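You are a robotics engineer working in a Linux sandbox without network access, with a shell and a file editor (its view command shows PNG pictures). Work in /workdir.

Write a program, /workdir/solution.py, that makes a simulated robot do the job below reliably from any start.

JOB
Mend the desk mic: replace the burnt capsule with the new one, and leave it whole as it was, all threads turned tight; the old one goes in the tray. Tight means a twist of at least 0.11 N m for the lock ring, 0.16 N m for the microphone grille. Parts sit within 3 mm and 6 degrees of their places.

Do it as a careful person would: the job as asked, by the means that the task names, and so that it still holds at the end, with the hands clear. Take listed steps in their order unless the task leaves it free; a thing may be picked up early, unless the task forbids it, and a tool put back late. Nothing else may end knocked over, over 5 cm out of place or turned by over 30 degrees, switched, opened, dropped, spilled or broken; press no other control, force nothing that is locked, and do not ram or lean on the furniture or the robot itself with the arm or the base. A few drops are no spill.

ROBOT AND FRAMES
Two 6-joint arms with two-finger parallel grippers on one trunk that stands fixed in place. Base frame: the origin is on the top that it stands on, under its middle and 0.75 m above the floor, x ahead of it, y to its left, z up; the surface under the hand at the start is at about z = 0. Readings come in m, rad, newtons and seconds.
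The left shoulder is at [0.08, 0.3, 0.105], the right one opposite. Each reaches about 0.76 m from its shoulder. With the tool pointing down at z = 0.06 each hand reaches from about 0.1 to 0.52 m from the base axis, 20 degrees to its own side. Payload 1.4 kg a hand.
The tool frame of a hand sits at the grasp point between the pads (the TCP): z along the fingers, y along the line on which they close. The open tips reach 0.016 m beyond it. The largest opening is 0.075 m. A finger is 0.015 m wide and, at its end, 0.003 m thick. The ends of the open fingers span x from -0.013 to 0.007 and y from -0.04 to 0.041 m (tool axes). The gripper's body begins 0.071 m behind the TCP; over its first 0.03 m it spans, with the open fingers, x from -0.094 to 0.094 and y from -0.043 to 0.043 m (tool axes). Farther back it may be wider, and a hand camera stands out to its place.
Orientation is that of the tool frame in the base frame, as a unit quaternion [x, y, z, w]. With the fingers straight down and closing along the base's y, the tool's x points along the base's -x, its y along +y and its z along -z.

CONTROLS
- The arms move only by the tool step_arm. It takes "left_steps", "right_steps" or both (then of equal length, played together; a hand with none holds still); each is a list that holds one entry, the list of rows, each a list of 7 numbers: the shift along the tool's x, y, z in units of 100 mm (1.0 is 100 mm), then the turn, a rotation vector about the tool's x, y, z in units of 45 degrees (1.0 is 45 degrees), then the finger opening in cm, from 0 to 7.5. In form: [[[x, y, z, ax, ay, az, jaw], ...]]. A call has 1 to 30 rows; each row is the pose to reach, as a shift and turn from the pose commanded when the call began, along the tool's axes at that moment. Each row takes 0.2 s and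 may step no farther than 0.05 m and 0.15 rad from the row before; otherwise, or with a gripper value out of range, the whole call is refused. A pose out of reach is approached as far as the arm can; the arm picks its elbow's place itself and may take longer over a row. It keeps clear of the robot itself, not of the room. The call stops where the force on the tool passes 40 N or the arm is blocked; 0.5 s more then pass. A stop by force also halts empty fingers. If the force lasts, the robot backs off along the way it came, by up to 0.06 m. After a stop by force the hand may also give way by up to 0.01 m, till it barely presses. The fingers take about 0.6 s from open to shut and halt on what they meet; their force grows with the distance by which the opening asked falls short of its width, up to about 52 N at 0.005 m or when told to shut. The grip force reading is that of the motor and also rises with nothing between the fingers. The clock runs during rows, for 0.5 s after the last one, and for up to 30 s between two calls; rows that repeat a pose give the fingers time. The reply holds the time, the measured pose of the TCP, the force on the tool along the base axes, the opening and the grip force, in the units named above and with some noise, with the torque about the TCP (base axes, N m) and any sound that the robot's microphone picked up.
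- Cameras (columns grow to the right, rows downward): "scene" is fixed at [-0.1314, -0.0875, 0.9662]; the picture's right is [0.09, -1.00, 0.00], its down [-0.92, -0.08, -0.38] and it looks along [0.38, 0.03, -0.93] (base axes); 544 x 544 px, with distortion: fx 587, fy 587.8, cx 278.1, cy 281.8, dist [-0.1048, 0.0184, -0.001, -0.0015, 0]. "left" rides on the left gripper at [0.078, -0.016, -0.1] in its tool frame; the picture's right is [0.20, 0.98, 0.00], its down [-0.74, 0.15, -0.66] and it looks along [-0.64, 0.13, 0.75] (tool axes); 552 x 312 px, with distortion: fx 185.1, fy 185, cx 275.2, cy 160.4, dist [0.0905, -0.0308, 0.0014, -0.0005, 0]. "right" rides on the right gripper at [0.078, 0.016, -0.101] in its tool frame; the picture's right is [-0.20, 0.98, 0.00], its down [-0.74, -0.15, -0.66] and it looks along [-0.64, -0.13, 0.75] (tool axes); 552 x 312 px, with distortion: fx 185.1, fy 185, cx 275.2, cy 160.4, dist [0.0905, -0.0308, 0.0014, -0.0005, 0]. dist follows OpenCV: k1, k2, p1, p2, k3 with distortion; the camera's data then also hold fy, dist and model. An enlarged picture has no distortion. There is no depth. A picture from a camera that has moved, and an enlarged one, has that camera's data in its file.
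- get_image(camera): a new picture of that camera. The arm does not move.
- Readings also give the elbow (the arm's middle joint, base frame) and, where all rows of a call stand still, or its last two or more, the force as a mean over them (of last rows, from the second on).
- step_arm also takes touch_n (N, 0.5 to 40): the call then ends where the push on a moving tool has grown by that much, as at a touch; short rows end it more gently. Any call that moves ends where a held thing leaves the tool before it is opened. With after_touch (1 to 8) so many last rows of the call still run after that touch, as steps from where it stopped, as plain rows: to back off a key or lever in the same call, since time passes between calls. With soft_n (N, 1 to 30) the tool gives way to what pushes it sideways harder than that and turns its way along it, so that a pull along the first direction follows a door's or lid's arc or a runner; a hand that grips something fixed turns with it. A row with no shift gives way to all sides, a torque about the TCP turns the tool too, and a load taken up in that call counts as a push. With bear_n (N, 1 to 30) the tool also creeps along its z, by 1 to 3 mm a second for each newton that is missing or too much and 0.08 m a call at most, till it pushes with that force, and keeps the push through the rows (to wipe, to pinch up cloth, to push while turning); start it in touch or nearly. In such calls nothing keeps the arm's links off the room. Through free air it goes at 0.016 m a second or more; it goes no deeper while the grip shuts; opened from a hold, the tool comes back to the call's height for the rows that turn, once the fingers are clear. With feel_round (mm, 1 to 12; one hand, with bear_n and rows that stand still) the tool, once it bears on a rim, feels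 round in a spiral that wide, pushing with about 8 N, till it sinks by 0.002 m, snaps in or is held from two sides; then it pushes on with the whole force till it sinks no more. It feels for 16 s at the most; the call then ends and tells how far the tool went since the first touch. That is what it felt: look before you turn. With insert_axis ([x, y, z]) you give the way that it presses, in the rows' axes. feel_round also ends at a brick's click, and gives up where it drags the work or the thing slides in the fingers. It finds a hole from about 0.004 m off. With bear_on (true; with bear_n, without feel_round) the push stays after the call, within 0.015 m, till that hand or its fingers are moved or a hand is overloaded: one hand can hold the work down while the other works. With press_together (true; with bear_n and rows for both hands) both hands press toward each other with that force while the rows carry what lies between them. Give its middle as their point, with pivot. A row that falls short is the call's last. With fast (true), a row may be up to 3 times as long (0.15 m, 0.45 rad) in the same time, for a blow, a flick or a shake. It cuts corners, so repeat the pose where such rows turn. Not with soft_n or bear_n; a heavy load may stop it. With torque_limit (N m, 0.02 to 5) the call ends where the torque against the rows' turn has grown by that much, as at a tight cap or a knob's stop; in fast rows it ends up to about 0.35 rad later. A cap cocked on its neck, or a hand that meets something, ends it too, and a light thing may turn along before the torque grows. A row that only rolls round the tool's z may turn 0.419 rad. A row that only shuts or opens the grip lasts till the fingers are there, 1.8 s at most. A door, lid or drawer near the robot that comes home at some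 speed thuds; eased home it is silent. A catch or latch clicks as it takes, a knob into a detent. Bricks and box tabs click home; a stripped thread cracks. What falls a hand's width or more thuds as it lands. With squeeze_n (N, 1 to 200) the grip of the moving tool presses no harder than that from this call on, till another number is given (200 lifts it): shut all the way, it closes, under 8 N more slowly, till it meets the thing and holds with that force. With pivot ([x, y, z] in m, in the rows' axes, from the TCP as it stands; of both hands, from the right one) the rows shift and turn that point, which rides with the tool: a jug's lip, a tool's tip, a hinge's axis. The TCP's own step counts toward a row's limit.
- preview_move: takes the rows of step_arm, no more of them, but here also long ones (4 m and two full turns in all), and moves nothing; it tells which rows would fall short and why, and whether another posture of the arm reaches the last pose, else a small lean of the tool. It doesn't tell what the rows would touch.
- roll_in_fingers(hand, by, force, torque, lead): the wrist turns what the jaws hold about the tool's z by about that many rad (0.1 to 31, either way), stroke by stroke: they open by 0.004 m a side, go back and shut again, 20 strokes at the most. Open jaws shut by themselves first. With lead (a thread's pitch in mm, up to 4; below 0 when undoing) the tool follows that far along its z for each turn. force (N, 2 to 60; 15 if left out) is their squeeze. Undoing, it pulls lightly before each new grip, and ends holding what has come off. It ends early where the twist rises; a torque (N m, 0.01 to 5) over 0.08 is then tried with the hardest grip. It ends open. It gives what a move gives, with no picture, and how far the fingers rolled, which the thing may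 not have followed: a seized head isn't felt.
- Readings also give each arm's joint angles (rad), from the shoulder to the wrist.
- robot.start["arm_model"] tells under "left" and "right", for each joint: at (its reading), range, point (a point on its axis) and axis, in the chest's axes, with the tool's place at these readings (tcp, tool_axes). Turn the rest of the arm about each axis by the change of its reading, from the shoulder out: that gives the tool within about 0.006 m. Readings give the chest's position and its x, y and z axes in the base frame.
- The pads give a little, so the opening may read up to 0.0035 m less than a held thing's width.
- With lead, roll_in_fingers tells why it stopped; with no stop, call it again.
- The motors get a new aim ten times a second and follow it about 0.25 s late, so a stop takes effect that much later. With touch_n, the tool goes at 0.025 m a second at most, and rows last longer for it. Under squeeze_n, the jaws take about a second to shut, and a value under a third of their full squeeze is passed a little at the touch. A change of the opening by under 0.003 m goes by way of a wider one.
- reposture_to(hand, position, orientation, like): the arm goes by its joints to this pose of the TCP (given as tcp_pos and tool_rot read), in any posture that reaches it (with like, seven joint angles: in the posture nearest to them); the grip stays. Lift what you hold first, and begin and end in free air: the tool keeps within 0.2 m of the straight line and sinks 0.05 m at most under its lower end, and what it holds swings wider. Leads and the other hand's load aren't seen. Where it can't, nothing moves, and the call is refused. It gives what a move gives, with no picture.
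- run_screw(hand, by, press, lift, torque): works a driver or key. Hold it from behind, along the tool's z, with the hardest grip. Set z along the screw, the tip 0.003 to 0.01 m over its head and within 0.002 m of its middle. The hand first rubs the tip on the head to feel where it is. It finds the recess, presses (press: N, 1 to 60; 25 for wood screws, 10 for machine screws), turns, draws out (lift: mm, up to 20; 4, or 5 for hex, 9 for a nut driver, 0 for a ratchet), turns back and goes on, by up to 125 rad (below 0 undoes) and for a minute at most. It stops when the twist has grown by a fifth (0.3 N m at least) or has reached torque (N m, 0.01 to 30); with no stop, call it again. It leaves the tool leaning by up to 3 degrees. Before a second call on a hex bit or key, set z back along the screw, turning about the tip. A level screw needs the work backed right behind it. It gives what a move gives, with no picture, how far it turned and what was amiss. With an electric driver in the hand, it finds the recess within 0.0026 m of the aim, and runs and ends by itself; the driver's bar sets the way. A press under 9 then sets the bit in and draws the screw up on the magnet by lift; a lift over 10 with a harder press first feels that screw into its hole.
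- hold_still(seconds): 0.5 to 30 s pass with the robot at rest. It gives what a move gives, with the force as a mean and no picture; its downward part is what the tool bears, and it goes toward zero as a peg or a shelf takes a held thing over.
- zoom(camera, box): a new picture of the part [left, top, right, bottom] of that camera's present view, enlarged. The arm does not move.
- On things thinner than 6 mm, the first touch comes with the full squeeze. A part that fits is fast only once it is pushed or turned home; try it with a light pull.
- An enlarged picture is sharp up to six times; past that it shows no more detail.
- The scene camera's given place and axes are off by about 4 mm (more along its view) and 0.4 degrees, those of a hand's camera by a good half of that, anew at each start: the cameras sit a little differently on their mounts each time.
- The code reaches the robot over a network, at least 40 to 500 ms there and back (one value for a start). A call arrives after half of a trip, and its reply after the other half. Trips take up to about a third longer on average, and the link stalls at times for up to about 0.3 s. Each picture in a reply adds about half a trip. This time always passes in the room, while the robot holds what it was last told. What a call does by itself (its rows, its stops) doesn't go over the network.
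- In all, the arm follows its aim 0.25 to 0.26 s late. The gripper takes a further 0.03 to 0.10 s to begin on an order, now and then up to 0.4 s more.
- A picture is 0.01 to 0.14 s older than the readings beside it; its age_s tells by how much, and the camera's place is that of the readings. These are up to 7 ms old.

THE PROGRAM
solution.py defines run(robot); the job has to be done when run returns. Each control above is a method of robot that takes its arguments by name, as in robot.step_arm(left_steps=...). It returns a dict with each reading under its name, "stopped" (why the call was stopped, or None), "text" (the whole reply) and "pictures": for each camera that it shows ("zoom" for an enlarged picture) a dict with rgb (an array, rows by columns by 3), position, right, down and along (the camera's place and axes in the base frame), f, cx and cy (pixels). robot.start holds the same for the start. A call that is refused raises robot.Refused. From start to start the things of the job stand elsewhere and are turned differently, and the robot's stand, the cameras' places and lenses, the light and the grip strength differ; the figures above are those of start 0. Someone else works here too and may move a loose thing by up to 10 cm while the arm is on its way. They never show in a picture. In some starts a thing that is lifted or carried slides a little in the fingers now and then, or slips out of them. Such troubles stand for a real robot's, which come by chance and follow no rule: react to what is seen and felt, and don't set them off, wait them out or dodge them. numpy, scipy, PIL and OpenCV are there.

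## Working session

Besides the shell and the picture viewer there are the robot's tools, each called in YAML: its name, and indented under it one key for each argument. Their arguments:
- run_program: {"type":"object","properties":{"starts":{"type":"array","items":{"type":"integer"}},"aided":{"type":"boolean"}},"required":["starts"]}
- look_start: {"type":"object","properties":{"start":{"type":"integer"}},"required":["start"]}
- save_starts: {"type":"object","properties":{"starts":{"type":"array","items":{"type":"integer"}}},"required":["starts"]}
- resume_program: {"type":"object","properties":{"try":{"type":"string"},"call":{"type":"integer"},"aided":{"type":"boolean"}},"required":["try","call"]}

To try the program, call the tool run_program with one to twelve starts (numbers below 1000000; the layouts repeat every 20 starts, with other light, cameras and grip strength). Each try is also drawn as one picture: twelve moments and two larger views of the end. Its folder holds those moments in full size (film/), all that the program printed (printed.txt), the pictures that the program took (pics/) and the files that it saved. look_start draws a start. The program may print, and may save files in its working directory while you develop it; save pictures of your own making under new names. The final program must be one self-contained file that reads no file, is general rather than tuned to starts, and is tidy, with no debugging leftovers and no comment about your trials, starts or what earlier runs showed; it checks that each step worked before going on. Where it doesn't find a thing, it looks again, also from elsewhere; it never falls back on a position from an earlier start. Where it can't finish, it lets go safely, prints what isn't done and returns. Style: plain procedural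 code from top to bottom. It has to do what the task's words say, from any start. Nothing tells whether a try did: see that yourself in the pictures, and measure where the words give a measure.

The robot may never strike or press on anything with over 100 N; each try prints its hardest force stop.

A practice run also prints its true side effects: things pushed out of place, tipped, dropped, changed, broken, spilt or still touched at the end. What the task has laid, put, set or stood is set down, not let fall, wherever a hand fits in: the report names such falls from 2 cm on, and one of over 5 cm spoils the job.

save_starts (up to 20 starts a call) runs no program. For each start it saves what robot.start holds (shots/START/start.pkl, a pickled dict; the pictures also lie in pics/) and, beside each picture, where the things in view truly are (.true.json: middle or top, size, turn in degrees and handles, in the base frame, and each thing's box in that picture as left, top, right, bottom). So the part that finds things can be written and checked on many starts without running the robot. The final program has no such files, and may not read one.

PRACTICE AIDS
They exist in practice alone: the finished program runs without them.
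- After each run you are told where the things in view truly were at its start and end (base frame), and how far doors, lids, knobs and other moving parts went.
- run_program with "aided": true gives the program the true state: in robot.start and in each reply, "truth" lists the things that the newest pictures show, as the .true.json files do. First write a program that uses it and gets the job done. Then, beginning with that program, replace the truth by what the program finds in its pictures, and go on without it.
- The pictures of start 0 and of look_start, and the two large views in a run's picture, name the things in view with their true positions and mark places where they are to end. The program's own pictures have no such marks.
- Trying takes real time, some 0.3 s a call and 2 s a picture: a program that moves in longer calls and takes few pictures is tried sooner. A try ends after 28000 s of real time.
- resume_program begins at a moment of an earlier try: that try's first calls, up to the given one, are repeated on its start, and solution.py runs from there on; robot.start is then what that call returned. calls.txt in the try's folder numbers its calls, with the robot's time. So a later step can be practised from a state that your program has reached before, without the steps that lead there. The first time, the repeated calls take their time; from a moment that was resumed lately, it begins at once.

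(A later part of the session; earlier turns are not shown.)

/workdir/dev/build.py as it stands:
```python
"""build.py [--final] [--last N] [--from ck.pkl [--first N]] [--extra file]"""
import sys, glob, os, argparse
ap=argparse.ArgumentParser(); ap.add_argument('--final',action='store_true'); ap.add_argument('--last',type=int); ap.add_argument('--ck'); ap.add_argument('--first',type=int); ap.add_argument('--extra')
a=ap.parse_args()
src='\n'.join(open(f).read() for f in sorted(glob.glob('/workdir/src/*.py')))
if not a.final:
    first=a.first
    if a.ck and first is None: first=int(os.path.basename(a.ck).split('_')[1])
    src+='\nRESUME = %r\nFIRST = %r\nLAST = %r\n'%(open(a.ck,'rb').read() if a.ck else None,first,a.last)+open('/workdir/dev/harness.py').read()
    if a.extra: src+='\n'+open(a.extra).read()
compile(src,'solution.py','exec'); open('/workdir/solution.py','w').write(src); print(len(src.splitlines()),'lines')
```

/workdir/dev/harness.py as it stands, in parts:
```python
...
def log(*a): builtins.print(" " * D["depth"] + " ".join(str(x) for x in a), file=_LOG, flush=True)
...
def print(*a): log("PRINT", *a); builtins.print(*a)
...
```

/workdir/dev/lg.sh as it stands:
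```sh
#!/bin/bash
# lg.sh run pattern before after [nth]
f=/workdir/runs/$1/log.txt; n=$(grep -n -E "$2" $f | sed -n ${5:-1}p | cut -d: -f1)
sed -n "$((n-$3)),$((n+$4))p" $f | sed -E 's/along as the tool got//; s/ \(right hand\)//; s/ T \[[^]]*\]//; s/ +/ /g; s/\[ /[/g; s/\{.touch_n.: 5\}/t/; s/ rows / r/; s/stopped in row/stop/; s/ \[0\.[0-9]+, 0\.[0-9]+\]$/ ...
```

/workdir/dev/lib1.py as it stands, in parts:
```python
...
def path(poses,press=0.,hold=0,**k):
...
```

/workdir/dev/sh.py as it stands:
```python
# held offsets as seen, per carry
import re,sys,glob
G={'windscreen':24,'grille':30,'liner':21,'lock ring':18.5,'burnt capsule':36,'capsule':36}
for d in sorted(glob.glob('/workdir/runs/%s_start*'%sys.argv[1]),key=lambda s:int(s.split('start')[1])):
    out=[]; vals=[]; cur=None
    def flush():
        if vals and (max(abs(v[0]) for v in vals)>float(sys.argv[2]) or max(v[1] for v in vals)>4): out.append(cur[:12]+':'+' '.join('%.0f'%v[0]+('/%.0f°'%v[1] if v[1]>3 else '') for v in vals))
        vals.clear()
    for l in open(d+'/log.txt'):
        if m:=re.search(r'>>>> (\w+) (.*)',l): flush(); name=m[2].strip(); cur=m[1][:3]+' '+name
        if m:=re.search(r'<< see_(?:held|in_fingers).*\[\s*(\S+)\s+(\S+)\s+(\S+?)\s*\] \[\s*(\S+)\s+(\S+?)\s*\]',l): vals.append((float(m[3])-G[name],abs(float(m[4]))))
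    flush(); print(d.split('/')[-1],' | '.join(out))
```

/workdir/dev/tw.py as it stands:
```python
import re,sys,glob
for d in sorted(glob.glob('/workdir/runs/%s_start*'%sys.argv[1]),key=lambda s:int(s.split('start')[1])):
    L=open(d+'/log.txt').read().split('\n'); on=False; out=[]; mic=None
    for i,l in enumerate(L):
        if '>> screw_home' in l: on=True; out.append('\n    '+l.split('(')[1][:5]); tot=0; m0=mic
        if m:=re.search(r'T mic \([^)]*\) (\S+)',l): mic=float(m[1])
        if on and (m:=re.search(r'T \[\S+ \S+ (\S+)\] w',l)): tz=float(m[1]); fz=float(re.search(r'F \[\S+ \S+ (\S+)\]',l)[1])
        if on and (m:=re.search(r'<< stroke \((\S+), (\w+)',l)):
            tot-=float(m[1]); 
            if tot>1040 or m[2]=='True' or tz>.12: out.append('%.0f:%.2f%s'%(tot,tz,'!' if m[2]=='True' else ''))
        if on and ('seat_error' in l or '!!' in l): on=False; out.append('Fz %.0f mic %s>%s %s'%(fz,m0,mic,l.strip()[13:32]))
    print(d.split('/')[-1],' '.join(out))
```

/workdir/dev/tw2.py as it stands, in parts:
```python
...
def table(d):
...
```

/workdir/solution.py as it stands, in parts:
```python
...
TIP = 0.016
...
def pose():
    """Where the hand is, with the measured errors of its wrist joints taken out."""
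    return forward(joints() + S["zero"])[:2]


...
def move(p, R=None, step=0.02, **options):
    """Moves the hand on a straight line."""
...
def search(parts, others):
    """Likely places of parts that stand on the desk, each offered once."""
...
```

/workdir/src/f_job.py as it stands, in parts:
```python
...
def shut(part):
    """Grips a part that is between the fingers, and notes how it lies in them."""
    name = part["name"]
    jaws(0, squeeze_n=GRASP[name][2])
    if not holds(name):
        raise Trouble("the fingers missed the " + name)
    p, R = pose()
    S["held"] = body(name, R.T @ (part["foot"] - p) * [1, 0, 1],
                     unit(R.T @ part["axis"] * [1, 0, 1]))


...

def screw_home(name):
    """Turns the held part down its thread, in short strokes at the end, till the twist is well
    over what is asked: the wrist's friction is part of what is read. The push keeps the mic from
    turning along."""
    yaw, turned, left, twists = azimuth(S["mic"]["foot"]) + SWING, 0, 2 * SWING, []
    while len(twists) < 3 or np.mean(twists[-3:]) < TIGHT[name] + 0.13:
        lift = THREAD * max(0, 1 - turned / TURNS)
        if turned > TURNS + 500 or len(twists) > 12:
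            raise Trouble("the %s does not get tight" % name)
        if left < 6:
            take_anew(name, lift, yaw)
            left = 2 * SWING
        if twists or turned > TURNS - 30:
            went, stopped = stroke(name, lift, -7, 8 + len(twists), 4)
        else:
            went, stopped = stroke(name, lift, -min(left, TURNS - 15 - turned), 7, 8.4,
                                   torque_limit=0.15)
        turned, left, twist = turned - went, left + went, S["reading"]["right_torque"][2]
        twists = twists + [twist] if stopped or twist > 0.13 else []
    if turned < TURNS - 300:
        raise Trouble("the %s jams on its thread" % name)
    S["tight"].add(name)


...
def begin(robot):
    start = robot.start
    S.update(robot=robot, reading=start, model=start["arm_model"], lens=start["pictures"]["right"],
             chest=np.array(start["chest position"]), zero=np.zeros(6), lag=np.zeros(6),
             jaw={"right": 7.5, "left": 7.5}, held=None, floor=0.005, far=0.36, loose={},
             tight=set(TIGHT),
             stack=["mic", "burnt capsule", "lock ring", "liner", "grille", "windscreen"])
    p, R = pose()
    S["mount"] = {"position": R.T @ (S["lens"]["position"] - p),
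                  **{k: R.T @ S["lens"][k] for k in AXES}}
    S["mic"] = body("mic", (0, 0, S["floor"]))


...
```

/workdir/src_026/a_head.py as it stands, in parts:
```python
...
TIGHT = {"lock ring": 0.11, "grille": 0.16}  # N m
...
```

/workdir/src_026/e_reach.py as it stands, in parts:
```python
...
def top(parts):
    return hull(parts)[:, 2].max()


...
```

```bash
cd /workdir && cat > dev/tw4.py <<'E'
import sys,glob,re,collections,numpy as np
sys.path.insert(0,'dev')
from tw2 import table
T={'ring':.11,'grille':.16}; seqs=[]
for d in sorted(glob.glob('runs/02[012567]_*')):
    if not glob.glob(d+'/log.txt'): continue
    for n,rows in table(d):
        rows=[r for r in rows if not isinstance(r,str)]
        if len(rows)<3: continue
        rel=np.unwrap([r[1]-r[2] for r in rows],period=360); went=np.diff([r[0] for r in rows])
        hard=(rel[-2]-rel[-1])<went[-1]-2.5
        togo=rel-rel[-1]+(0 if hard else max(0,1082-rows[-1][0]))
        seqs.append((d,n,[r[5][5] for r in rows],togo,[rows[0][2]-r[2] for r in rows]))
rules={'last3 .13':lambda t:np.mean(t[-3:])-.13,'top3 .13':lambda t:np.mean(sorted(t)[-3:])-.13,'top3 .12':lambda t:np.mean(sorted(t)[-3:])-.12,'top3 .11':lambda t:np.mean(sorted(t)[-3:])-.11,
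 'top3 .10':lambda t:np.mean(sorted(t)[-3:])-.10,
 'top3 fall':lambda t:np.mean(sorted(t)[-3:])-max(.09,.19-.015*len(t)),'top3 fall2':lambda t:np.mean(sorted(t)[-3:])-max(.09,.21-.02*len(t))}
for name,f in rules.items():
  for part in T:
    G=[];M=[]
    for d,n,z,togo,mic in seqs:
        if n!=part: continue
        t=[]
        for i,v in enumerate(z):
            t=t+[v] if v>.13 else []
            if len(t)>=3 and f(t)>=T[n]: break
        G.append(togo[i]); M.append(mic[i])
    print(name,part,'to go',np.sort(G)[-6:].round(0),'mic',np.sort(M)[-6:], 'mean mic %.1f'%np.mean(M))
E
python3 dev/tw4.py
```

```text
last3 .13 ring to go [0. 0. 0. 0. 1. 1.] mic [ 4.  4.  5.  5.  8. 11.] mean mic 1.4
last3 .13 grille to go [0. 0. 0. 0. 1. 1.] mic [ 8.  8. 10. 11. 14. 14.] mean mic 3.4
top3 .13 ring to go [0. 0. 0. 0. 1. 1.] mic [ 4.  4.  5.  5.  8. 11.] mean mic 1.4
top3 .13 grille to go [0. 0. 1. 1. 1. 1.] mic [ 6.  8.  8. 11. 14. 14.] mean mic 3.1
top3 .12 ring to go [0. 0. 1. 1. 1. 3.] mic [ 4.  4.  5.  5.  8. 11.] mean mic 1.4
top3 .12 grille to go [1. 1. 1. 1. 1. 4.] mic [ 6.  6.  8.  8. 11. 14.] mean mic 2.7
top3 .11 ring to go [0. 1. 1. 1. 3. 7.] mic [ 4.  4.  4.  5.  8. 11.] mean mic 1.3
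top3 .11 grille to go [2. 3. 3. 4. 4. 5.] mic [ 4.  4.  4.  6.  7. 10.] mean mic 2.0
top3 .10 ring to go [1. 1. 1. 3. 3. 7.] mic [ 3.  3.  4.  4.  8. 11.] mean mic 1.2
top3 .10 grille to go [3. 3. 3. 4. 4. 5.] mic [ 4.  4.  4.  6.  7. 10.] mean mic 1.8
top3 fall ring to go [0. 0. 0. 0. 1. 1.] mic [ 4.  4.  4.  5.  8. 11.] mean mic 1.4
top3 fall grille to go [1. 1. 1. 1. 2. 4.] mic [ 4.  6.  8.  8. 10. 14.] mean mic 2.6
top3 fall2 ring to go [0. 0. 0. 1. 1. 2.] mic [ 4.  4.  4.  5.  8. 11.] mean mic 1.3
top3 fall2 grille to go [1. 1. 1. 1. 2. 4.] mic [ 4.  4.  6.  8. 10. 14.] mean mic 2.3
```

```bash
cd /workdir && sed -i 's/t=t+\[v\] if v>.13 else \[\]/t=t+[v] if max([v]+t[-1:])>.13 else []/' dev/tw4.py && python3 dev/tw4.py | grep -E "fall|\.12" && python3 - <<'E'
def edit(f,a,b):
    s=open(f).read(); assert s.count(a)==1,a
    open(f,'w').write(s.replace(a,b))
edit('src/f_job.py','''def screw_home(name):
    """Turns the held part down its thread, in short strokes at the end, till the twist is well
    over what is asked: the wrist's friction is part of what is read. The push keeps the mic from
    turning along."""
''','''def is_tight(name, twists):
    """Whether the highest twists are well over what is asked. The wrist's friction is part of
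    what is read, and the fewer the readings, the more their noise counts."""
    margin = max(0.09, 0.21 - 0.02 * len(twists))
    return len(twists) >= 3 and np.mean(sorted(twists)[-3:]) > TIGHT[name] + margin


def screw_home(name):
    """Turns the held part down its thread till it is tight, in short strokes once the twist
    rises. The push keeps the mic from turning along."""
''')
edit('src/f_job.py','''    while len(twists) < 3 or np.mean(twists[-3:]) < TIGHT[name] + 0.13:
''','''    while not is_tight(name, twists):
''')
edit('src/f_job.py','''        twists = twists + [twist] if stopped or twist > 0.13 else []
''','''        twists = twists + [twist] if stopped or max(twists[-1:] + [twist]) > 0.13 else []
''')
E
python3 dev/build.py
```

```text
top3 .12 ring to go [0. 0. 1. 1. 1. 3.] mic [ 3.  4.  4.  5.  5. 11.] mean mic 1.2
top3 .12 grille to go [1. 1. 1. 1. 1. 4.] mic [ 5.  6.  6.  8. 11. 14.] mean mic 2.7
top3 fall ring to go [ 0.  0.  1.  1.  1. 11.] mic [ 3.  3.  4.  4.  5. 10.] mean mic 1.2
top3 fall grille to go [1. 1. 1. 1. 2. 4.] mic [ 4.  4.  4.  6.  9. 10.] mean mic 2.2
top3 fall2 ring to go [ 0.  0.  1.  1.  1. 11.] mic [ 3.  3.  4.  4.  5. 10.] mean mic 1.1
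top3 fall2 grille to go [1. 1. 1. 2. 3. 4.] mic [ 4.  4.  4.  6.  7. 10.] mean mic 2.0
1448 lines
```

```bash
cd /workdir && python3 - <<'E'
s=open('dev/tw4.py').read()
a=s.index('rules={'); b=s.index('for name,f in')
s=s[:a]+'''top=lambda t:np.mean(sorted(t)[-3:])
rules={'floor .11':lambda t:top(t)-max(.11,.21-.02*len(t)),'n4 .11':lambda t:top(t)-.11 if len(t)>3 else -1,'n4 .115':lambda t:top(t)-.115 if len(t)>3 else -1,'n4 .12':lambda t:top(t)-.12 if len(t)>3 else -1,'n5 .11':lambda t:top(t)-.11 if len(t)>4 else -1}
'''+s[b:]
open('dev/tw4.py','w').write(s)
E
python3 dev/tw4.py
```

```text
floor .11 ring to go [0. 0. 1. 1. 1. 7.] mic [ 3.  3.  4.  4.  5. 11.] mean mic 1.2
floor .11 grille to go [1. 1. 1. 2. 3. 4.] mic [ 4.  4.  4.  6.  7. 10.] mean mic 2.1
n4 .11 ring to go [0. 1. 1. 1. 3. 7.] mic [ 3.  3.  4.  4.  5. 11.] mean mic 1.1
n4 .11 grille to go [2. 2. 3. 3. 4. 4.] mic [ 4.  4.  4.  6.  7. 10.] mean mic 2.0
n4 .115 ring to go [0. 0. 1. 1. 1. 3.] mic [ 3.  3.  4.  4.  5. 11.] mean mic 1.1
n4 .115 grille to go [1. 1. 1. 2. 3. 4.] mic [ 4.  4.  6.  6. 11. 14.] mean mic 2.4
n4 .12 ring to go [0. 0. 1. 1. 1. 3.] mic [ 3.  4.  4.  5.  5. 11.] mean mic 1.2
n4 .12 grille to go [1. 1. 1. 1. 1. 4.] mic [ 5.  6.  6.  8. 11. 14.] mean mic 2.7
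n5 .11 ring to go [0. 0. 1. 1. 1. 7.] mic [ 3.  4.  4.  5.  6. 11.] mean mic 1.3
n5 .11 grille to go [1. 1. 1. 2. 3. 4.] mic [ 4.  4.  4.  6.  7. 10.] mean mic 2.1
```

```bash
cd /workdir && sed -i 's/margin = max(0.09, 0.21 - 0.02 \* len(twists))/margin = max(0.11, 0.21 - 0.02 * len(twists))/' src/f_job.py && grep -n "margin = max" src/f_job.py && python3 dev/build.py
```

```text
228:    margin = max(0.11, 0.21 - 0.02 * len(twists))
1448 lines
```

run_program:
  starts: [29,31,73,75,85,89]
  aided: true

```text
start 29: the program ran to its end; ended at 851 s after 498 calls; force stops 0; side effects: none; picture: runs/028_start29/film.png
truly, at the start (base frame, m): capsule middle [0.22, -0.362, 0.023], turned -75.0 degrees; foam windscreen middle [0.231, -0.185, 0.123], turned -90.0 degrees; microphone grille middle [0.231, -0.185, 0.111], turned -90.0 degrees; scrap tray top [0.231, 0.077, 0.01], turned -90.0 degrees; barrel plug middle [0.447, 0.322, 0.005], turned -80.0 degrees; desk mic leaflet middle [0.433, -0.297, 0.115], turned -90.0 degrees; speaker lead middle [0.425, 0.235, 0.002]; wooden plug middle [0.415, 0.225, 0.003], turned -90.0 degrees; small speaker middle [0.383, 0.212, 0.008], turned -104.0 degrees; red wire middle [0.363, 0.212, 0.012]; adapter cord middle [0.475, 0.253, 0.01]; tilde key middle [0.44, 0.177, 0.028], slid to -0.0 (shut 0.0, open 0.004); tab key middle [0.421, 0.17, 0.027], slid to -0.0 (shut 0.0, open 0.004); caps lock key middle [0.403, 0.165, 0.026], slid to -0.0 (shut 0.0, open 0.004); desk mic middle [0.231, -0.185, 0.051], turned -90.0 degrees; jack plug middle [0.39, 0.403, 0.005], turned -25.0 degrees
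truly, at the end (base frame, m): foam windscreen middle [0.228, -0.186, 0.123], turned -90.0 degrees; microphone grille middle [0.229, -0.185, 0.111], turned 155.0 degrees; burnt capsule middle [0.227, 0.065, 0.027], turned -54.0 degrees; scrap tray top [0.231, 0.077, 0.01], turned -90.0 degrees; plush toy middle [0.281, 0.478, 0.021]; mute box lead middle [0.343, 0.617, 0.066]; desk mic leaflet middle [0.433, -0.297, 0.115], turned -90.0 degrees; desk mic middle [0.229, -0.185, 0.051], turned -87.0 degrees; patch cable middle [0.307, 0.403, 0.003]; white test notes sheet middle [0.296, 0.696, 0.052], its own corners [[0.19, 0.768, 0.056], [0.264, 0.574, 0.028], [0.403, 0.626, 0.036], [0.327, 0.816, 0.086]], 100% lying open; cream project board middle [0.251, -0.185, 0.003], turned -90.0 degrees; microphone cable middle [0.391, 0.498, 0.005]; jack plug middle [0.26, 0.342, 0.005], turned -91.0 degrees; wire connector middle [0.391, 0.448, 0.002], turned -95.0 degrees; red tin lid middle [0.304, 0.717, 0.02], turned -72.0 degrees; white wiring sheet middle [0.32, 0.738, 0.064], its own corners [[0.213, 0.808, 0.07], [0.29, 0.618, 0.03], [0.427, 0.67, 0.048], [0.349, 0.859, 0.096]], 100% lying open
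truly, parts that move: tilde key slides from 0 (shut) to 4 (open) mm: -0 at the start, -0 to -0 on the way, -0 at the end; tab key slides from 0 (shut) to 4 (open) mm: -0 at the start, -0 to -0 on the way, -0 at the end; caps lock key slides from 0 (shut) to 4 (open) mm: -0 at the start, -0 to -0 on the way, -0 at the end; right control key slides from 0 (shut) to 4 (open) mm: -0 at the start, -0 to -0 on the way, -0 at the end; menu key slides from 0 (shut) to 4 (open) mm: -0 at the start, -0 to -0 on the way, -0 at the end; function key slides from 0 (shut) to 4 (open) mm: -0 at the start, -0 to -0 on the way, -0 at the end; right shift key slides from 0 (shut) to 4 (open) mm: -0 at the start, -0 to -0 on the way, -0 at the end; kitchen scale tare button slides from 0 (shut) to 2 (open) mm: -0 at the start, -0 to -0 on the way, -0 at the end
The mic is mended.

start 31: the program ran to its end; ended at 794 s after 505 calls; force stops 0; side effects: none; picture: runs/028_start31/film.png
truly, at the start (base frame, m): capsule middle [0.189, -0.385, 0.023], turned -135.0 degrees; foam windscreen middle [0.231, -0.185, 0.123], turned -90.0 degrees; microphone grille middle [0.231, -0.185, 0.111], turned -90.0 degrees; scrap tray top [0.231, 0.077, 0.01], turned -90.0 degrees; desk mic middle [0.231, -0.185, 0.051], turned -90.0 degrees; barrel plug middle [0.447, 0.322, 0.005], turned -80.0 degrees; speaker lead middle [0.425, 0.235, 0.002]; wooden plug middle [0.415, 0.225, 0.003], turned -90.0 degrees; small speaker middle [0.383, 0.212, 0.008], turned -104.0 degrees; red wire middle [0.363, 0.212, 0.012]; cream project board middle [0.251, -0.185, 0.003], turned -90.0 degrees; adapter cord middle [0.475, 0.253, 0.01]; desk mic leaflet middle [0.433,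 -0.297, 0.115], turned -90.0 degrees; tilde key middle [0.44, 0.177, 0.028], slid to -0.0 (shut 0.0, open 0.004); tab key middle [0.421, 0.17, 0.027], slid to -0.0 (shut 0.0, open 0.004); jack plug middle [0.39, 0.403, 0.005], turned -25.0 degrees
truly, at the end (base frame, m): foam windscreen middle [0.229, -0.19, 0.123], turned -90.0 degrees; microphone grille middle [0.228, -0.19, 0.111], turned 139.0 degrees; burnt capsule middle [0.228, 0.066, 0.027], turned -53.0 degrees; scrap tray top [0.231, 0.077, 0.01], turned -90.0 degrees; plush toy middle [0.281, 0.478, 0.021]; mute box lead middle [0.343, 0.617, 0.066]; desk mic leaflet middle [0.433, -0.297, 0.115], turned -90.0 degrees; desk mic middle [0.228, -0.19, 0.051], turned -91.0 degrees; white test notes sheet middle [0.296, 0.696, 0.052], its own corners [[0.19, 0.768, 0.056], [0.264, 0.574, 0.028], [0.403, 0.626, 0.036], [0.327, 0.816, 0.086]], 100% lying open; cream project board middle [0.251, -0.185, 0.003], turned -90.0 degrees; patch cable middle [0.307, 0.403, 0.003]; microphone cable middle [0.391, 0.498, 0.005]; jack plug middle [0.26, 0.342, 0.005], turned -91.0 degrees; red tin lid middle [0.304, 0.717, 0.02], turned -72.0 degrees; white wiring sheet middle [0.32, 0.738, 0.064], its own corners [[0.213, 0.808, 0.07], [0.29, 0.618, 0.03], [0.427, 0.67, 0.048], [0.349, 0.859, 0.096]], 100% lying open; wire connector middle [0.391, 0.448, 0.002], turned -95.0 degrees
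truly, parts that move: tilde key slides from 0 (shut) to 4 (open) mm: -0 at the start, -0 to -0 on the way, -0 at the end; tab key slides from 0 (shut) to 4 (open) mm: -0 at the start, -0 to -0 on the way, -0 at the end; right control key slides from 0 (shut) to 4 (open) mm: -0 at the start, -0 to -0 on the way, -0 at the end; menu key slides from 0 (shut) to 4 (open) mm: -0 at the start, -0 to -0 on the way, -0 at the end; right shift key slides from 0 (shut) to 4 (open) mm: -0 at the start, -0 to -0 on the way, -0 at the end; enter key slides from 0 (shut) to 4 (open) mm: -0 at the start, -0 to -0 on the way, -0 at the end; function key slides from 0 (shut) to 4 (open) mm: -0 at the start, -0 to -0 on the way, -0 at the end; right alt key slides from 0 (shut) to 4 (open) mm: -0 at the start, -0 to -0 on the way, -0 at the end
The mic is mended.

start 73: the program ran to its end; ended at 882 s after 520 calls; force stops 0; side effects: none; picture: runs/028_start73/film.png
truly, at the start (base frame, m): capsule middle [0.241, -0.183, 0.023], turned -54.0 degrees; foam windscreen middle [0.231, -0.085, 0.123], turned -90.0 degrees; microphone grille middle [0.231, -0.085, 0.111], turned -90.0 degrees; scrap tray top [0.231, 0.177, 0.01], turned -90.0 degrees; caps lock key middle [0.403, 0.265, 0.026], slid to -0.0 (shut 0.0, open 0.004); tab key middle [0.421, 0.27, 0.027], slid to -0.0 (shut 0.0, open 0.004); left shift key middle [0.385, 0.258, 0.026], slid to -0.0 (shut 0.0, open 0.004); tilde key middle [0.44, 0.277, 0.028], slid to -0.0 (shut 0.0, open 0.004); left control key middle [0.365, 0.265, 0.025], slid to -0.0 (shut 0.0, open 0.004); q key middle [0.424, 0.246, 0.027], slid to -0.0 (shut 0.0, open 0.004); one key middle [0.442, 0.258, 0.028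], slid to -0.0 (shut 0.0, open 0.004); a key middle [0.406, 0.239, 0.026], slid to -0.0 (shut 0.0, open 0.004); system key middle [0.367, 0.241, 0.025], slid to -0.0 (shut 0.0, open 0.004); escape key middle [0.463, 0.28, 0.029], slid to -0.0 (shut 0.0, open 0.004); red wire middle [0.363, 0.312, 0.012]; small speaker middle [0.383, 0.312, 0.008], turned -104.0 degrees
truly, at the end (base frame, m): foam windscreen middle [0.229, -0.087, 0.123], turned -90.0 degrees; microphone grille middle [0.229, -0.087, 0.111], turned 145.0 degrees; burnt capsule middle [0.234, 0.179, 0.027], turned -69.0 degrees; scrap tray top [0.231, 0.177, 0.01], turned -90.0 degrees; plush toy middle [0.281, 0.578, 0.021]; patch cable middle [0.307, 0.503, 0.003]; desk mic leaflet middle [0.433, -0.197, 0.115], turned -90.0 degrees; jack plug middle [0.39, 0.503, 0.005], turned -25.0 degrees; wire connector middle [0.391, 0.548, 0.002], turned -95.0 degrees; microphone cable middle [0.391, 0.598, 0.005]; kitchen scale middle [0.32, -0.52, 0.009], turned -90.0 degrees; dock power button middle [0.502, -0.41, 0.052], slid to -0.0 (shut 0.0, open 0.002); desk mic middle [0.229, -0.087, 0.051], turned -91.0 degrees; cable strap roll middle [0.459, 0.506, 0.018], turned -39.0 degrees; jumper lead middle [0.457, 0.58, 0.019]; cream project board middle [0.251, -0.085, 0.003], turned -90.0 degrees
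truly, parts that move: caps lock key slides from 0 (shut) to 4 (open) mm: -0 at the start, -0 to -0 on the way, -0 at the end; tab key slides from 0 (shut) to 4 (open) mm: -0 at the start, -0 to -0 on the way, -0 at the end; left shift key slides from 0 (shut) to 4 (open) mm: -0 at the start, -0 to -0 on the way, -0 at the end; tilde key slides from 0 (shut) to 4 (open) mm: -0 at the start, -0 to -0 on the way, -0 at the end; left control key slides from 0 (shut) to 4 (open) mm: -0 at the start, -0 to -0 on the way, -0 at the end; q key slides from 0 (shut) to 4 (open) mm: -0 at the start, -0 to -0 on the way, -0 at the end; one key slides from 0 (shut) to 4 (open) mm: -0 at the start, -0 to -0 on the way, -0 at the end; a key slides from 0 (shut) to 4 (open) mm: -0 at the start, -0 to -0 on the way, -0 at the end
Trying again, since the lock ring has slid in the fingers
The mic is mended.

start 75: the program ran to its end; ended at 864 s after 470 calls; force stops 0; side effects: none; picture: runs/028_start75/film.png
truly, at the start (base frame, m): capsule middle [0.221, -0.2, 0.023], turned -64.0 degrees; foam windscreen middle [0.231, -0.085, 0.123], turned -90.0 degrees; scrap tray top [0.231, 0.177, 0.01], turned -90.0 degrees; caps lock key middle [0.403, 0.265, 0.026], slid to -0.0 (shut 0.0, open 0.004); tab key middle [0.421, 0.27, 0.027], slid to -0.0 (shut 0.0, open 0.004); left shift key middle [0.385, 0.258, 0.026], slid to -0.0 (shut 0.0, open 0.004); tilde key middle [0.44, 0.277, 0.028], slid to -0.0 (shut 0.0, open 0.004); left control key middle [0.365, 0.265, 0.025], slid to -0.0 (shut 0.0, open 0.004); q key middle [0.424, 0.246, 0.027], slid to -0.0 (shut 0.0, open 0.004); one key middle [0.442, 0.258, 0.028], slid to -0.0 (shut 0.0,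 open 0.004); a key middle [0.406, 0.239, 0.026], slid to -0.0 (shut 0.0, open 0.004); escape key middle [0.463, 0.28, 0.029], slid to -0.0 (shut 0.0, open 0.004); small speaker middle [0.383, 0.312, 0.008], turned -104.0 degrees; system key middle [0.367, 0.241, 0.025], slid to -0.0 (shut 0.0, open 0.004); red wire middle [0.363, 0.312, 0.012]; z key middle [0.388, 0.227, 0.025], slid to -0.0 (shut 0.0, open 0.004)
truly, at the end (base frame, m): foam windscreen middle [0.226, -0.086, 0.123], turned -89.0 degrees; microphone grille middle [0.227, -0.087, 0.111], turned 143.0 degrees; burnt capsule middle [0.227, 0.17, 0.027], turned -66.0 degrees; scrap tray top [0.231, 0.177, 0.01], turned -90.0 degrees; plush toy middle [0.281, 0.578, 0.021]; patch cable middle [0.307, 0.503, 0.003]; desk mic leaflet middle [0.433, -0.197, 0.115], turned -90.0 degrees; jack plug middle [0.39, 0.503, 0.005], turned -25.0 degrees; wire connector middle [0.391, 0.548, 0.002], turned -95.0 degrees; microphone cable middle [0.391, 0.598, 0.005]; kitchen scale middle [0.32, -0.52, 0.009], turned -90.0 degrees; desk mic middle [0.227, -0.087, 0.051], turned -91.0 degrees; cable strap roll middle [0.459, 0.506, 0.018], turned -39.0 degrees; jumper lead middle [0.457, 0.58, 0.019]; red wire middle [0.363, 0.312, 0.012]; barrel plug middle [0.447, 0.422, 0.005], turned -80.0 degrees
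truly, parts that move: caps lock key slides from 0 (shut) to 4 (open) mm: -0 at the start, -0 to -0 on the way, -0 at the end; tab key slides from 0 (shut) to 4 (open) mm: -0 at the start, -0 to -0 on the way, -0 at the end; left shift key slides from 0 (shut) to 4 (open) mm: -0 at the start, -0 to -0 on the way, -0 at the end; tilde key slides from 0 (shut) to 4 (open) mm: -0 at the start, -0 to -0 on the way, -0 at the end; left control key slides from 0 (shut) to 4 (open) mm: -0 at the start, -0 to -0 on the way, -0 at the end; q key slides from 0 (shut) to 4 (open) mm: -0 at the start, -0 to -0 on the way, -0 at the end; one key slides from 0 (shut) to 4 (open) mm: -0 at the start, -0 to -0 on the way, -0 at the end; a key slides from 0 (shut) to 4 (open) mm: -0 at the start, -0 to -0 on the way, -0 at the end
The mic is mended.

start 85: the program ran to its end; ended at 908 s after 523 calls; force stops 0; side effects: none; picture: runs/028_start85/film.png
truly, at the start (base frame, m): capsule middle [0.283, -0.18, 0.023], turned -137.0 degrees; foam windscreen middle [0.231, -0.085, 0.123], turned -90.0 degrees; scrap tray top [0.231, 0.177, 0.01], turned -90.0 degrees; caps lock key middle [0.403, 0.265, 0.026], slid to -0.0 (shut 0.0, open 0.004); tab key middle [0.421, 0.27, 0.027], slid to -0.0 (shut 0.0, open 0.004); left shift key middle [0.385, 0.258, 0.026], slid to -0.0 (shut 0.0, open 0.004); tilde key middle [0.44, 0.277, 0.028], slid to -0.0 (shut 0.0, open 0.004); left control key middle [0.365, 0.265, 0.025], slid to -0.0 (shut 0.0, open 0.004); q key middle [0.424, 0.246, 0.027], slid to -0.0 (shut 0.0, open 0.004); one key middle [0.442, 0.258, 0.028], slid to -0.0 (shut 0.0, open 0.004); a key middle [0.406, 0.239, 0.026], slid to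 -0.0 (shut 0.0, open 0.004); system key middle [0.367, 0.241, 0.025], slid to -0.0 (shut 0.0, open 0.004); escape key middle [0.463, 0.28, 0.029], slid to -0.0 (shut 0.0, open 0.004); red wire middle [0.363, 0.312, 0.012]; small speaker middle [0.383, 0.312, 0.008], turned -104.0 degrees; z key middle [0.388, 0.227, 0.025], slid to -0.0 (shut 0.0, open 0.004)
truly, at the end (base frame, m): foam windscreen middle [0.227, -0.086, 0.123], turned 133.0 degrees; microphone grille middle [0.227, -0.086, 0.111], turned 146.0 degrees; burnt capsule middle [0.228, 0.166, 0.027], turned -69.0 degrees; scrap tray top [0.231, 0.176, 0.01], turned -90.0 degrees; plush toy middle [0.281, 0.578, 0.021]; jack plug middle [0.26, 0.442, 0.005], turned -91.0 degrees; patch cable middle [0.307, 0.503, 0.003]; desk mic leaflet middle [0.433, -0.197, 0.115], turned -90.0 degrees; jack plug middle [0.39, 0.503, 0.005], turned -25.0 degrees; wire connector middle [0.391, 0.548, 0.002], turned -95.0 degrees; microphone cable middle [0.391, 0.598, 0.005]; dock power button middle [0.502, -0.41, 0.052], slid to -0.0 (shut 0.0, open 0.002); kitchen scale middle [0.32, -0.52, 0.009], turned -90.0 degrees; desk mic middle [0.227, -0.086, 0.051], turned -93.0 degrees; cable strap roll middle [0.459, 0.506, 0.018], turned -39.0 degrees; jumper lead middle [0.457, 0.58, 0.019]
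truly, parts that move: caps lock key slides from 0 (shut) to 4 (open) mm: -0 at the start, -0 to -0 on the way, -0 at the end; tab key slides from 0 (shut) to 4 (open) mm: -0 at the start, -0 to -0 on the way, -0 at the end; left shift key slides from 0 (shut) to 4 (open) mm: -0 at the start, -0 to -0 on the way, -0 at the end; tilde key slides from 0 (shut) to 4 (open) mm: -0 at the start, -0 to -0 on the way, -0 at the end; left control key slides from 0 (shut) to 4 (open) mm: -0 at the start, -0 to -0 on the way, -0 at the end; q key slides from 0 (shut) to 4 (open) mm: -0 at the start, -0 to -0 on the way, -0 at the end; one key slides from 0 (shut) to 4 (open) mm: -0 at the start, -0 to -0 on the way, -0 at the end; a key slides from 0 (shut) to 4 (open) mm: -0 at the start, -0 to -0 on the way, -0 at the end
The mic is mended.

start 89: the program ran to its end; ended at 839 s after 465 calls; force stops 0; side effects: none; picture: runs/028_start89/film.png
truly, at the start (base frame, m): capsule middle [0.22, -0.362, 0.023], turned -75.0 degrees; foam windscreen middle [0.231, -0.185, 0.123], turned -90.0 degrees; microphone grille middle [0.231, -0.185, 0.111], turned -90.0 degrees; scrap tray top [0.231, 0.077, 0.01], turned -90.0 degrees; desk mic middle [0.231, -0.185, 0.051], turned -90.0 degrees; barrel plug middle [0.447, 0.322, 0.005], turned -80.0 degrees; speaker lead middle [0.425, 0.235, 0.002]; wooden plug middle [0.415, 0.225, 0.003], turned -90.0 degrees; small speaker middle [0.383, 0.212, 0.008], turned -104.0 degrees; red wire middle [0.363, 0.212, 0.012]; cream project board middle [0.251, -0.185, 0.003], turned -90.0 degrees; adapter cord middle [0.475, 0.253, 0.01]; desk mic leaflet middle [0.433, -0.297, 0.115], turned -90.0 degrees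; tilde key middle [0.44, 0.177, 0.028], slid to -0.0 (shut 0.0, open 0.004); tab key middle [0.421, 0.17, 0.027], slid to -0.0 (shut 0.0, open 0.004); caps lock key middle [0.403, 0.165, 0.026], slid to -0.0 (shut 0.0, open 0.004)
truly, at the end (base frame, m): foam windscreen middle [0.23, -0.188, 0.123], turned -98.0 degrees; microphone grille middle [0.23, -0.188, 0.111], turned 150.0 degrees; burnt capsule middle [0.229, 0.064, 0.027], turned -56.0 degrees; scrap tray top [0.231, 0.076, 0.01], turned -90.0 degrees; plush toy middle [0.281, 0.478, 0.021]; mute box lead middle [0.343, 0.617, 0.066]; desk mic leaflet middle [0.433, -0.297, 0.115], turned -90.0 degrees; desk mic middle [0.23, -0.188, 0.051], turned -90.0 degrees; white test notes sheet middle [0.296, 0.696, 0.052], its own corners [[0.19, 0.768, 0.056], [0.264, 0.574, 0.028], [0.403, 0.626, 0.036], [0.327, 0.816, 0.086]], 100% lying open; patch cable middle [0.307, 0.403, 0.003]; cream project board middle [0.251, -0.186, 0.003], turned -90.0 degrees; microphone cable middle [0.391, 0.498, 0.005]; jack plug middle [0.26, 0.342, 0.005], turned -91.0 degrees; wire connector middle [0.391, 0.448, 0.002], turned -95.0 degrees; red tin lid middle [0.304, 0.717, 0.02], turned -72.0 degrees; white wiring sheet middle [0.32, 0.738, 0.064], its own corners [[0.213, 0.808, 0.07], [0.29, 0.618, 0.03], [0.427, 0.67, 0.048], [0.349, 0.859, 0.096]], 100% lying open
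truly, parts that move: tilde key slides from 0 (shut) to 4 (open) mm: -0 at the start, -0 to -0 on the way, -0 at the end; tab key slides from 0 (shut) to 4 (open) mm: -0 at the start, -0 to -0 on the way, -0 at the end; caps lock key slides from 0 (shut) to 4 (open) mm: -0 at the start, -0 to -0 on the way, -0 at the end; right control key slides from 0 (shut) to 4 (open) mm: -0 at the start, -0 to -0 on the way, -0 at the end; menu key slides from 0 (shut) to 4 (open) mm: -0 at the start, -0 to -0 on the way, -0 at the end; right shift key slides from 0 (shut) to 4 (open) mm: -0 at the start, -0 to -0 on the way, -0 at the end; enter key slides from 0 (shut) to 4 (open) mm: -0 at the start, -0 to -0 on the way, -0 at the end; function key slides from 0 (shut) to 4 (open) mm: -0 at the start, -0 to -0 on the way, -0 at the end
The mic is mended.
```

```bash
cd /workdir && python3 dev/tw.py 028; python3 dev/po.py 028; python3 dev/sh.py 028 3; W=170 dev/lg.sh 028_start73 "PRINT Trying" 14 4
```

```text
028_start29 
    lock  1064:0.14 1069:0.15 1075:0.16 1080:0.16 1085:0.31 1090:0.31 Fz -2 mic -86.0>-87.0  (1.3, 0.9) 
    grill 0:0.00! 10:-0.04! 20:-0.05! 220:-0.05! 277:-0.01! 1064:0.17 1069:0.30 1075:0.30 1080:0.33 Fz -0 mic -87.0>-87.0  (0.1, 0.4)
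028_start31 
    lock  12:-0.04! 871:0.01! 1064:0.15 1070:0.13 1076:0.08 1082:0.18 1087:0.27 1092:0.26 1098:0.28 Fz -1 mic -84.0>-85.0  (1.0, 0.7) 
    grill 1:-0.03! 6:0.00! 45:-0.02! 61:-0.02! 1064:0.15 1069:0.22 1075:0.24 1080:0.24 1085:0.22 1091:0.29 1095:0.40 Fz -2 mic -85.0>-91.0  (0.2, 0.4)
028_start73 
    lock  19:0.00! 1064:0.11 1070:0.15 1076:0.14 1082:0.25 1087:0.36 Fz -2 mic -87.0>-88.0  (1.1, 0.7) 
    grill 1064:0.15 1070:0.21 1076:0.33 1081:0.30 1086:0.44 Fz -2 mic -87.0>-91.0  (-0.1, 0.4)
028_start75 
    lock  221:-0.04! 1065:0.13 1071:0.15 1077:0.18 1083:0.17 1088:0.38 Fz -1 mic -86.0>-87.0  (1.2, 0.7) 
    grill 878:-0.05! 1064:0.15 1070:0.20 1076:0.23 1081:0.25 1085:0.45 Fz 0 mic -87.0>-91.0  (0.0, 0.4)
028_start85 
    lock  211:-0.01! 660:-0.08! 1033:-0.02! 1063:0.14 1068:0.16 1074:0.22 1078:0.16 1082:0.53 Fz -0 mic -87.0>-89.0  (1.2, 0.7) 
    grill 1:-0.02! 220:-0.03! 864:-0.05! 1035:0.00! 1041:0.03 1064:0.19 1070:0.21 1075:0.27 1080:0.31 1084:0.28 Fz -2 mic -89.0>-93.0  (-0.3, 0.4)
028_start89 
    lock  544:0.00! 1064:0.12 1070:0.20 1076:0.22 1082:0.15 1087:0.39 Fz -3 mic -85.0>-86.0  (0.9, 0.7) 
    grill 663:0.00! 1064:0.12 1070:0.24 1076:0.29 1081:0.27 1085:0.42 Fz -2 mic -86.0>-90.0  (0.2, 0.4)
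start29 |caps 0.7>-1.7,+0.9 h10 2.3>-1.4,+0.1 h9 |lock |line |gril |wind
start31 |caps |lock |line |gril |wind 0.8>-1.4,-0.0 h43 2.6>-0.8,+0.4 h43
start73 |caps |lock |lock |line |gril |wind
start75 |caps |lock |line |gril |wind
start85 |caps |lock |line |gril |wind 2.2>-2.2,+0.7 h43 2.4>-0.6,+0.1 h44
start89 |caps |lock |line |gril |wind
028_start29 rem windscre:-3 -3 | ref grille:7 12 11 11 11 10
028_start31 
028_start73 ref lock rin:5 5 -1 6 7 | ref lock rin:7 -1 -1 -1 -1 -1 -1 -2 -2 | ref windscre:-3 -3 -3 -3 -3 -3 -3
028_start75 
028_start85 ref grille:-2 -3 -3 -3 -3 -3 -3 -3
028_start89 
 #293 490.6 r4 [266.4 -188.5 158.7] yaw 44 F [-1.0, -0.9, -2.1] w 34.8 32 
 T ring (268, -186, 147) 19.0 0
 fit#294 ['lock '] share 0.89 [266.2 -188.8 141.3] axis [0.3 0.3]
 << see_in_fingers [0.3 -0.1 17.4] [-0.1 0. ]
>> put_on (lock ring)
 #295 495.6 r17 [230.3 -88.2 156.5] yaw 162 F [1.1, 1.3, 1.5] w 33.8 32 
 T ring (232, -87, 135) 147.0 3
 fit#296 ['mic', 'capsu'] share 0.80 [230.1 -87.1 6.5] axis [-0.1 -0.2]
 fit#297 ['lock '] share 0.80 [232.9 -89.2 132. ] axis [0. -0.1]
 fit#297 ['mic', 'capsu'] share 0.86 [230.1 -87.1 6.6] axis [-0. -0.2]
 << see_held (0.0424, [2.9 -1.7 -0. ]) [2.8 0.1 24.6] [-0. 0.]
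 >> line_up (lock ring, 161.4, [0. -0. 0.])
 !! line_up Trouble the lock ring has slid in the fingers
 !! put_on Trouble the lock ring has slid in the fingers
PRINT Trying again, since the lock ring has slid in the fingers
>> recover (lock ring)
 #298 498.1 r4 [228.6 -87.6 176. ] yaw 162 F [-0.1, -1.6, -0.9] w 33.8 32 
 T ring (230, -86, 154) 147.0 3
 #299 499.5 r4 [228.6 -87.6 176. ] yaw 162 F [-0.6, -1.4, -0.4] w 33.8 32 
```

```bash
cd /workdir && python3 dev/build.py --final && cp solution.py dev/final_029.py && python3 - <<'E'
import ast,re,builtins
src=open('solution.py').read(); t=ast.parse(src)
top=set()
for n in t.body:
    if isinstance(n,(ast.FunctionDef,ast.ClassDef)): top.add(n.name)
    elif isinstance(n,ast.Assign): top|={x.id for a in n.targets for x in ast.walk(a) if isinstance(x,ast.Name)}
    elif isinstance(n,(ast.Import,ast.ImportFrom)): top|={a.asname or a.name for a in n.names}
loads={x.id for x in ast.walk(t) if isinstance(x,ast.Name) and isinstance(x.ctx,ast.Load)}
stores={x.id for x in ast.walk(t) if isinstance(x,ast.Name) and isinstance(x.ctx,ast.Store)}|{a.arg for x in ast.walk(t) if isinstance(x,ast.arguments) for a in x.args+x.kwonlyargs+[y for y in (x.vararg,x.kwarg) if y]}|{x.name for x in ast.walk(t) if isinstance(x,(ast.FunctionDef,ast.ExceptHandler))}
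print('unused top:',top-loads); print('undefined:',loads-top-stores-set(dir(builtins)))
for f in ast.walk(t):
    if isinstance(f,ast.FunctionDef):
        s={x.id for x in ast.walk(f) if isinstance(x,ast.Name) and isinstance(x.ctx,ast.Store)}|{a.arg for a in f.args.args}
        l={x.id for x in ast.walk(f) if isinstance(x,ast.Name) and isinstance(x.ctx,ast.Load)}
        if s-l-{'_'}: print('unused local',f.name,s-l-{'_'})
print([l.strip() for l in src.split('\n') if re.search(r'truth|open\(|pickle|debug|TODO|trial|print\(',l)])
E
ls runs | sed 's/.*start//' | sort -n | uniq | tr '\n' ' '
```

```text
1314 lines
unused top: {'run'}
undefined: set()
unused local set_down {'R'}
['print("Trying again, since", trouble)', 'print("Giving that up, since", trouble)', 'print("The hand is not drawn back, since", trouble)', 'print("Not done: " + ", ".join(undone) if undone else "The mic is mended.")']
0 1 2 3 4 5 6 7 8 9 10 11 12 13 14 15 16 17 18 19 20 21 22 23 24 25 26 27 28 29 30 31 32 33 34 35 36 37 38 39 40 41 42 43 44 45 46 47 48 49 50 51 52 54 56 60 61 62 63 64 65 66 67 68 69 70 71 73 75 85 89 
```

```bash
cd /workdir && python3 - <<'E'
def edit(f,a,b):
    s=open(f).read(); assert s.count(a)==1,a
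    open(f,'w').write(s.replace(a,b))
edit('src/f_job.py','''    p, R = pose()
    move(np.r_[p[:2], top([placed]) + TIP + 0.012], step=0.008)
''','''    move(np.r_[pose()[0][:2], top([placed]) + TIP + 0.012], step=0.008)
''')
edit('src/f_job.py','''             tight=set(TIGHT),
             stack=["mic", "burnt capsule", "lock ring", "liner", "grille", "windscreen"])''','''             stack=["mic", "burnt capsule", "lock ring", "liner", "grille", "windscreen"],
             tight=set(TIGHT))''')
E
python3 dev/build.py --final && cp solution.py dev/final_029.py
```

```text
1313 lines
```

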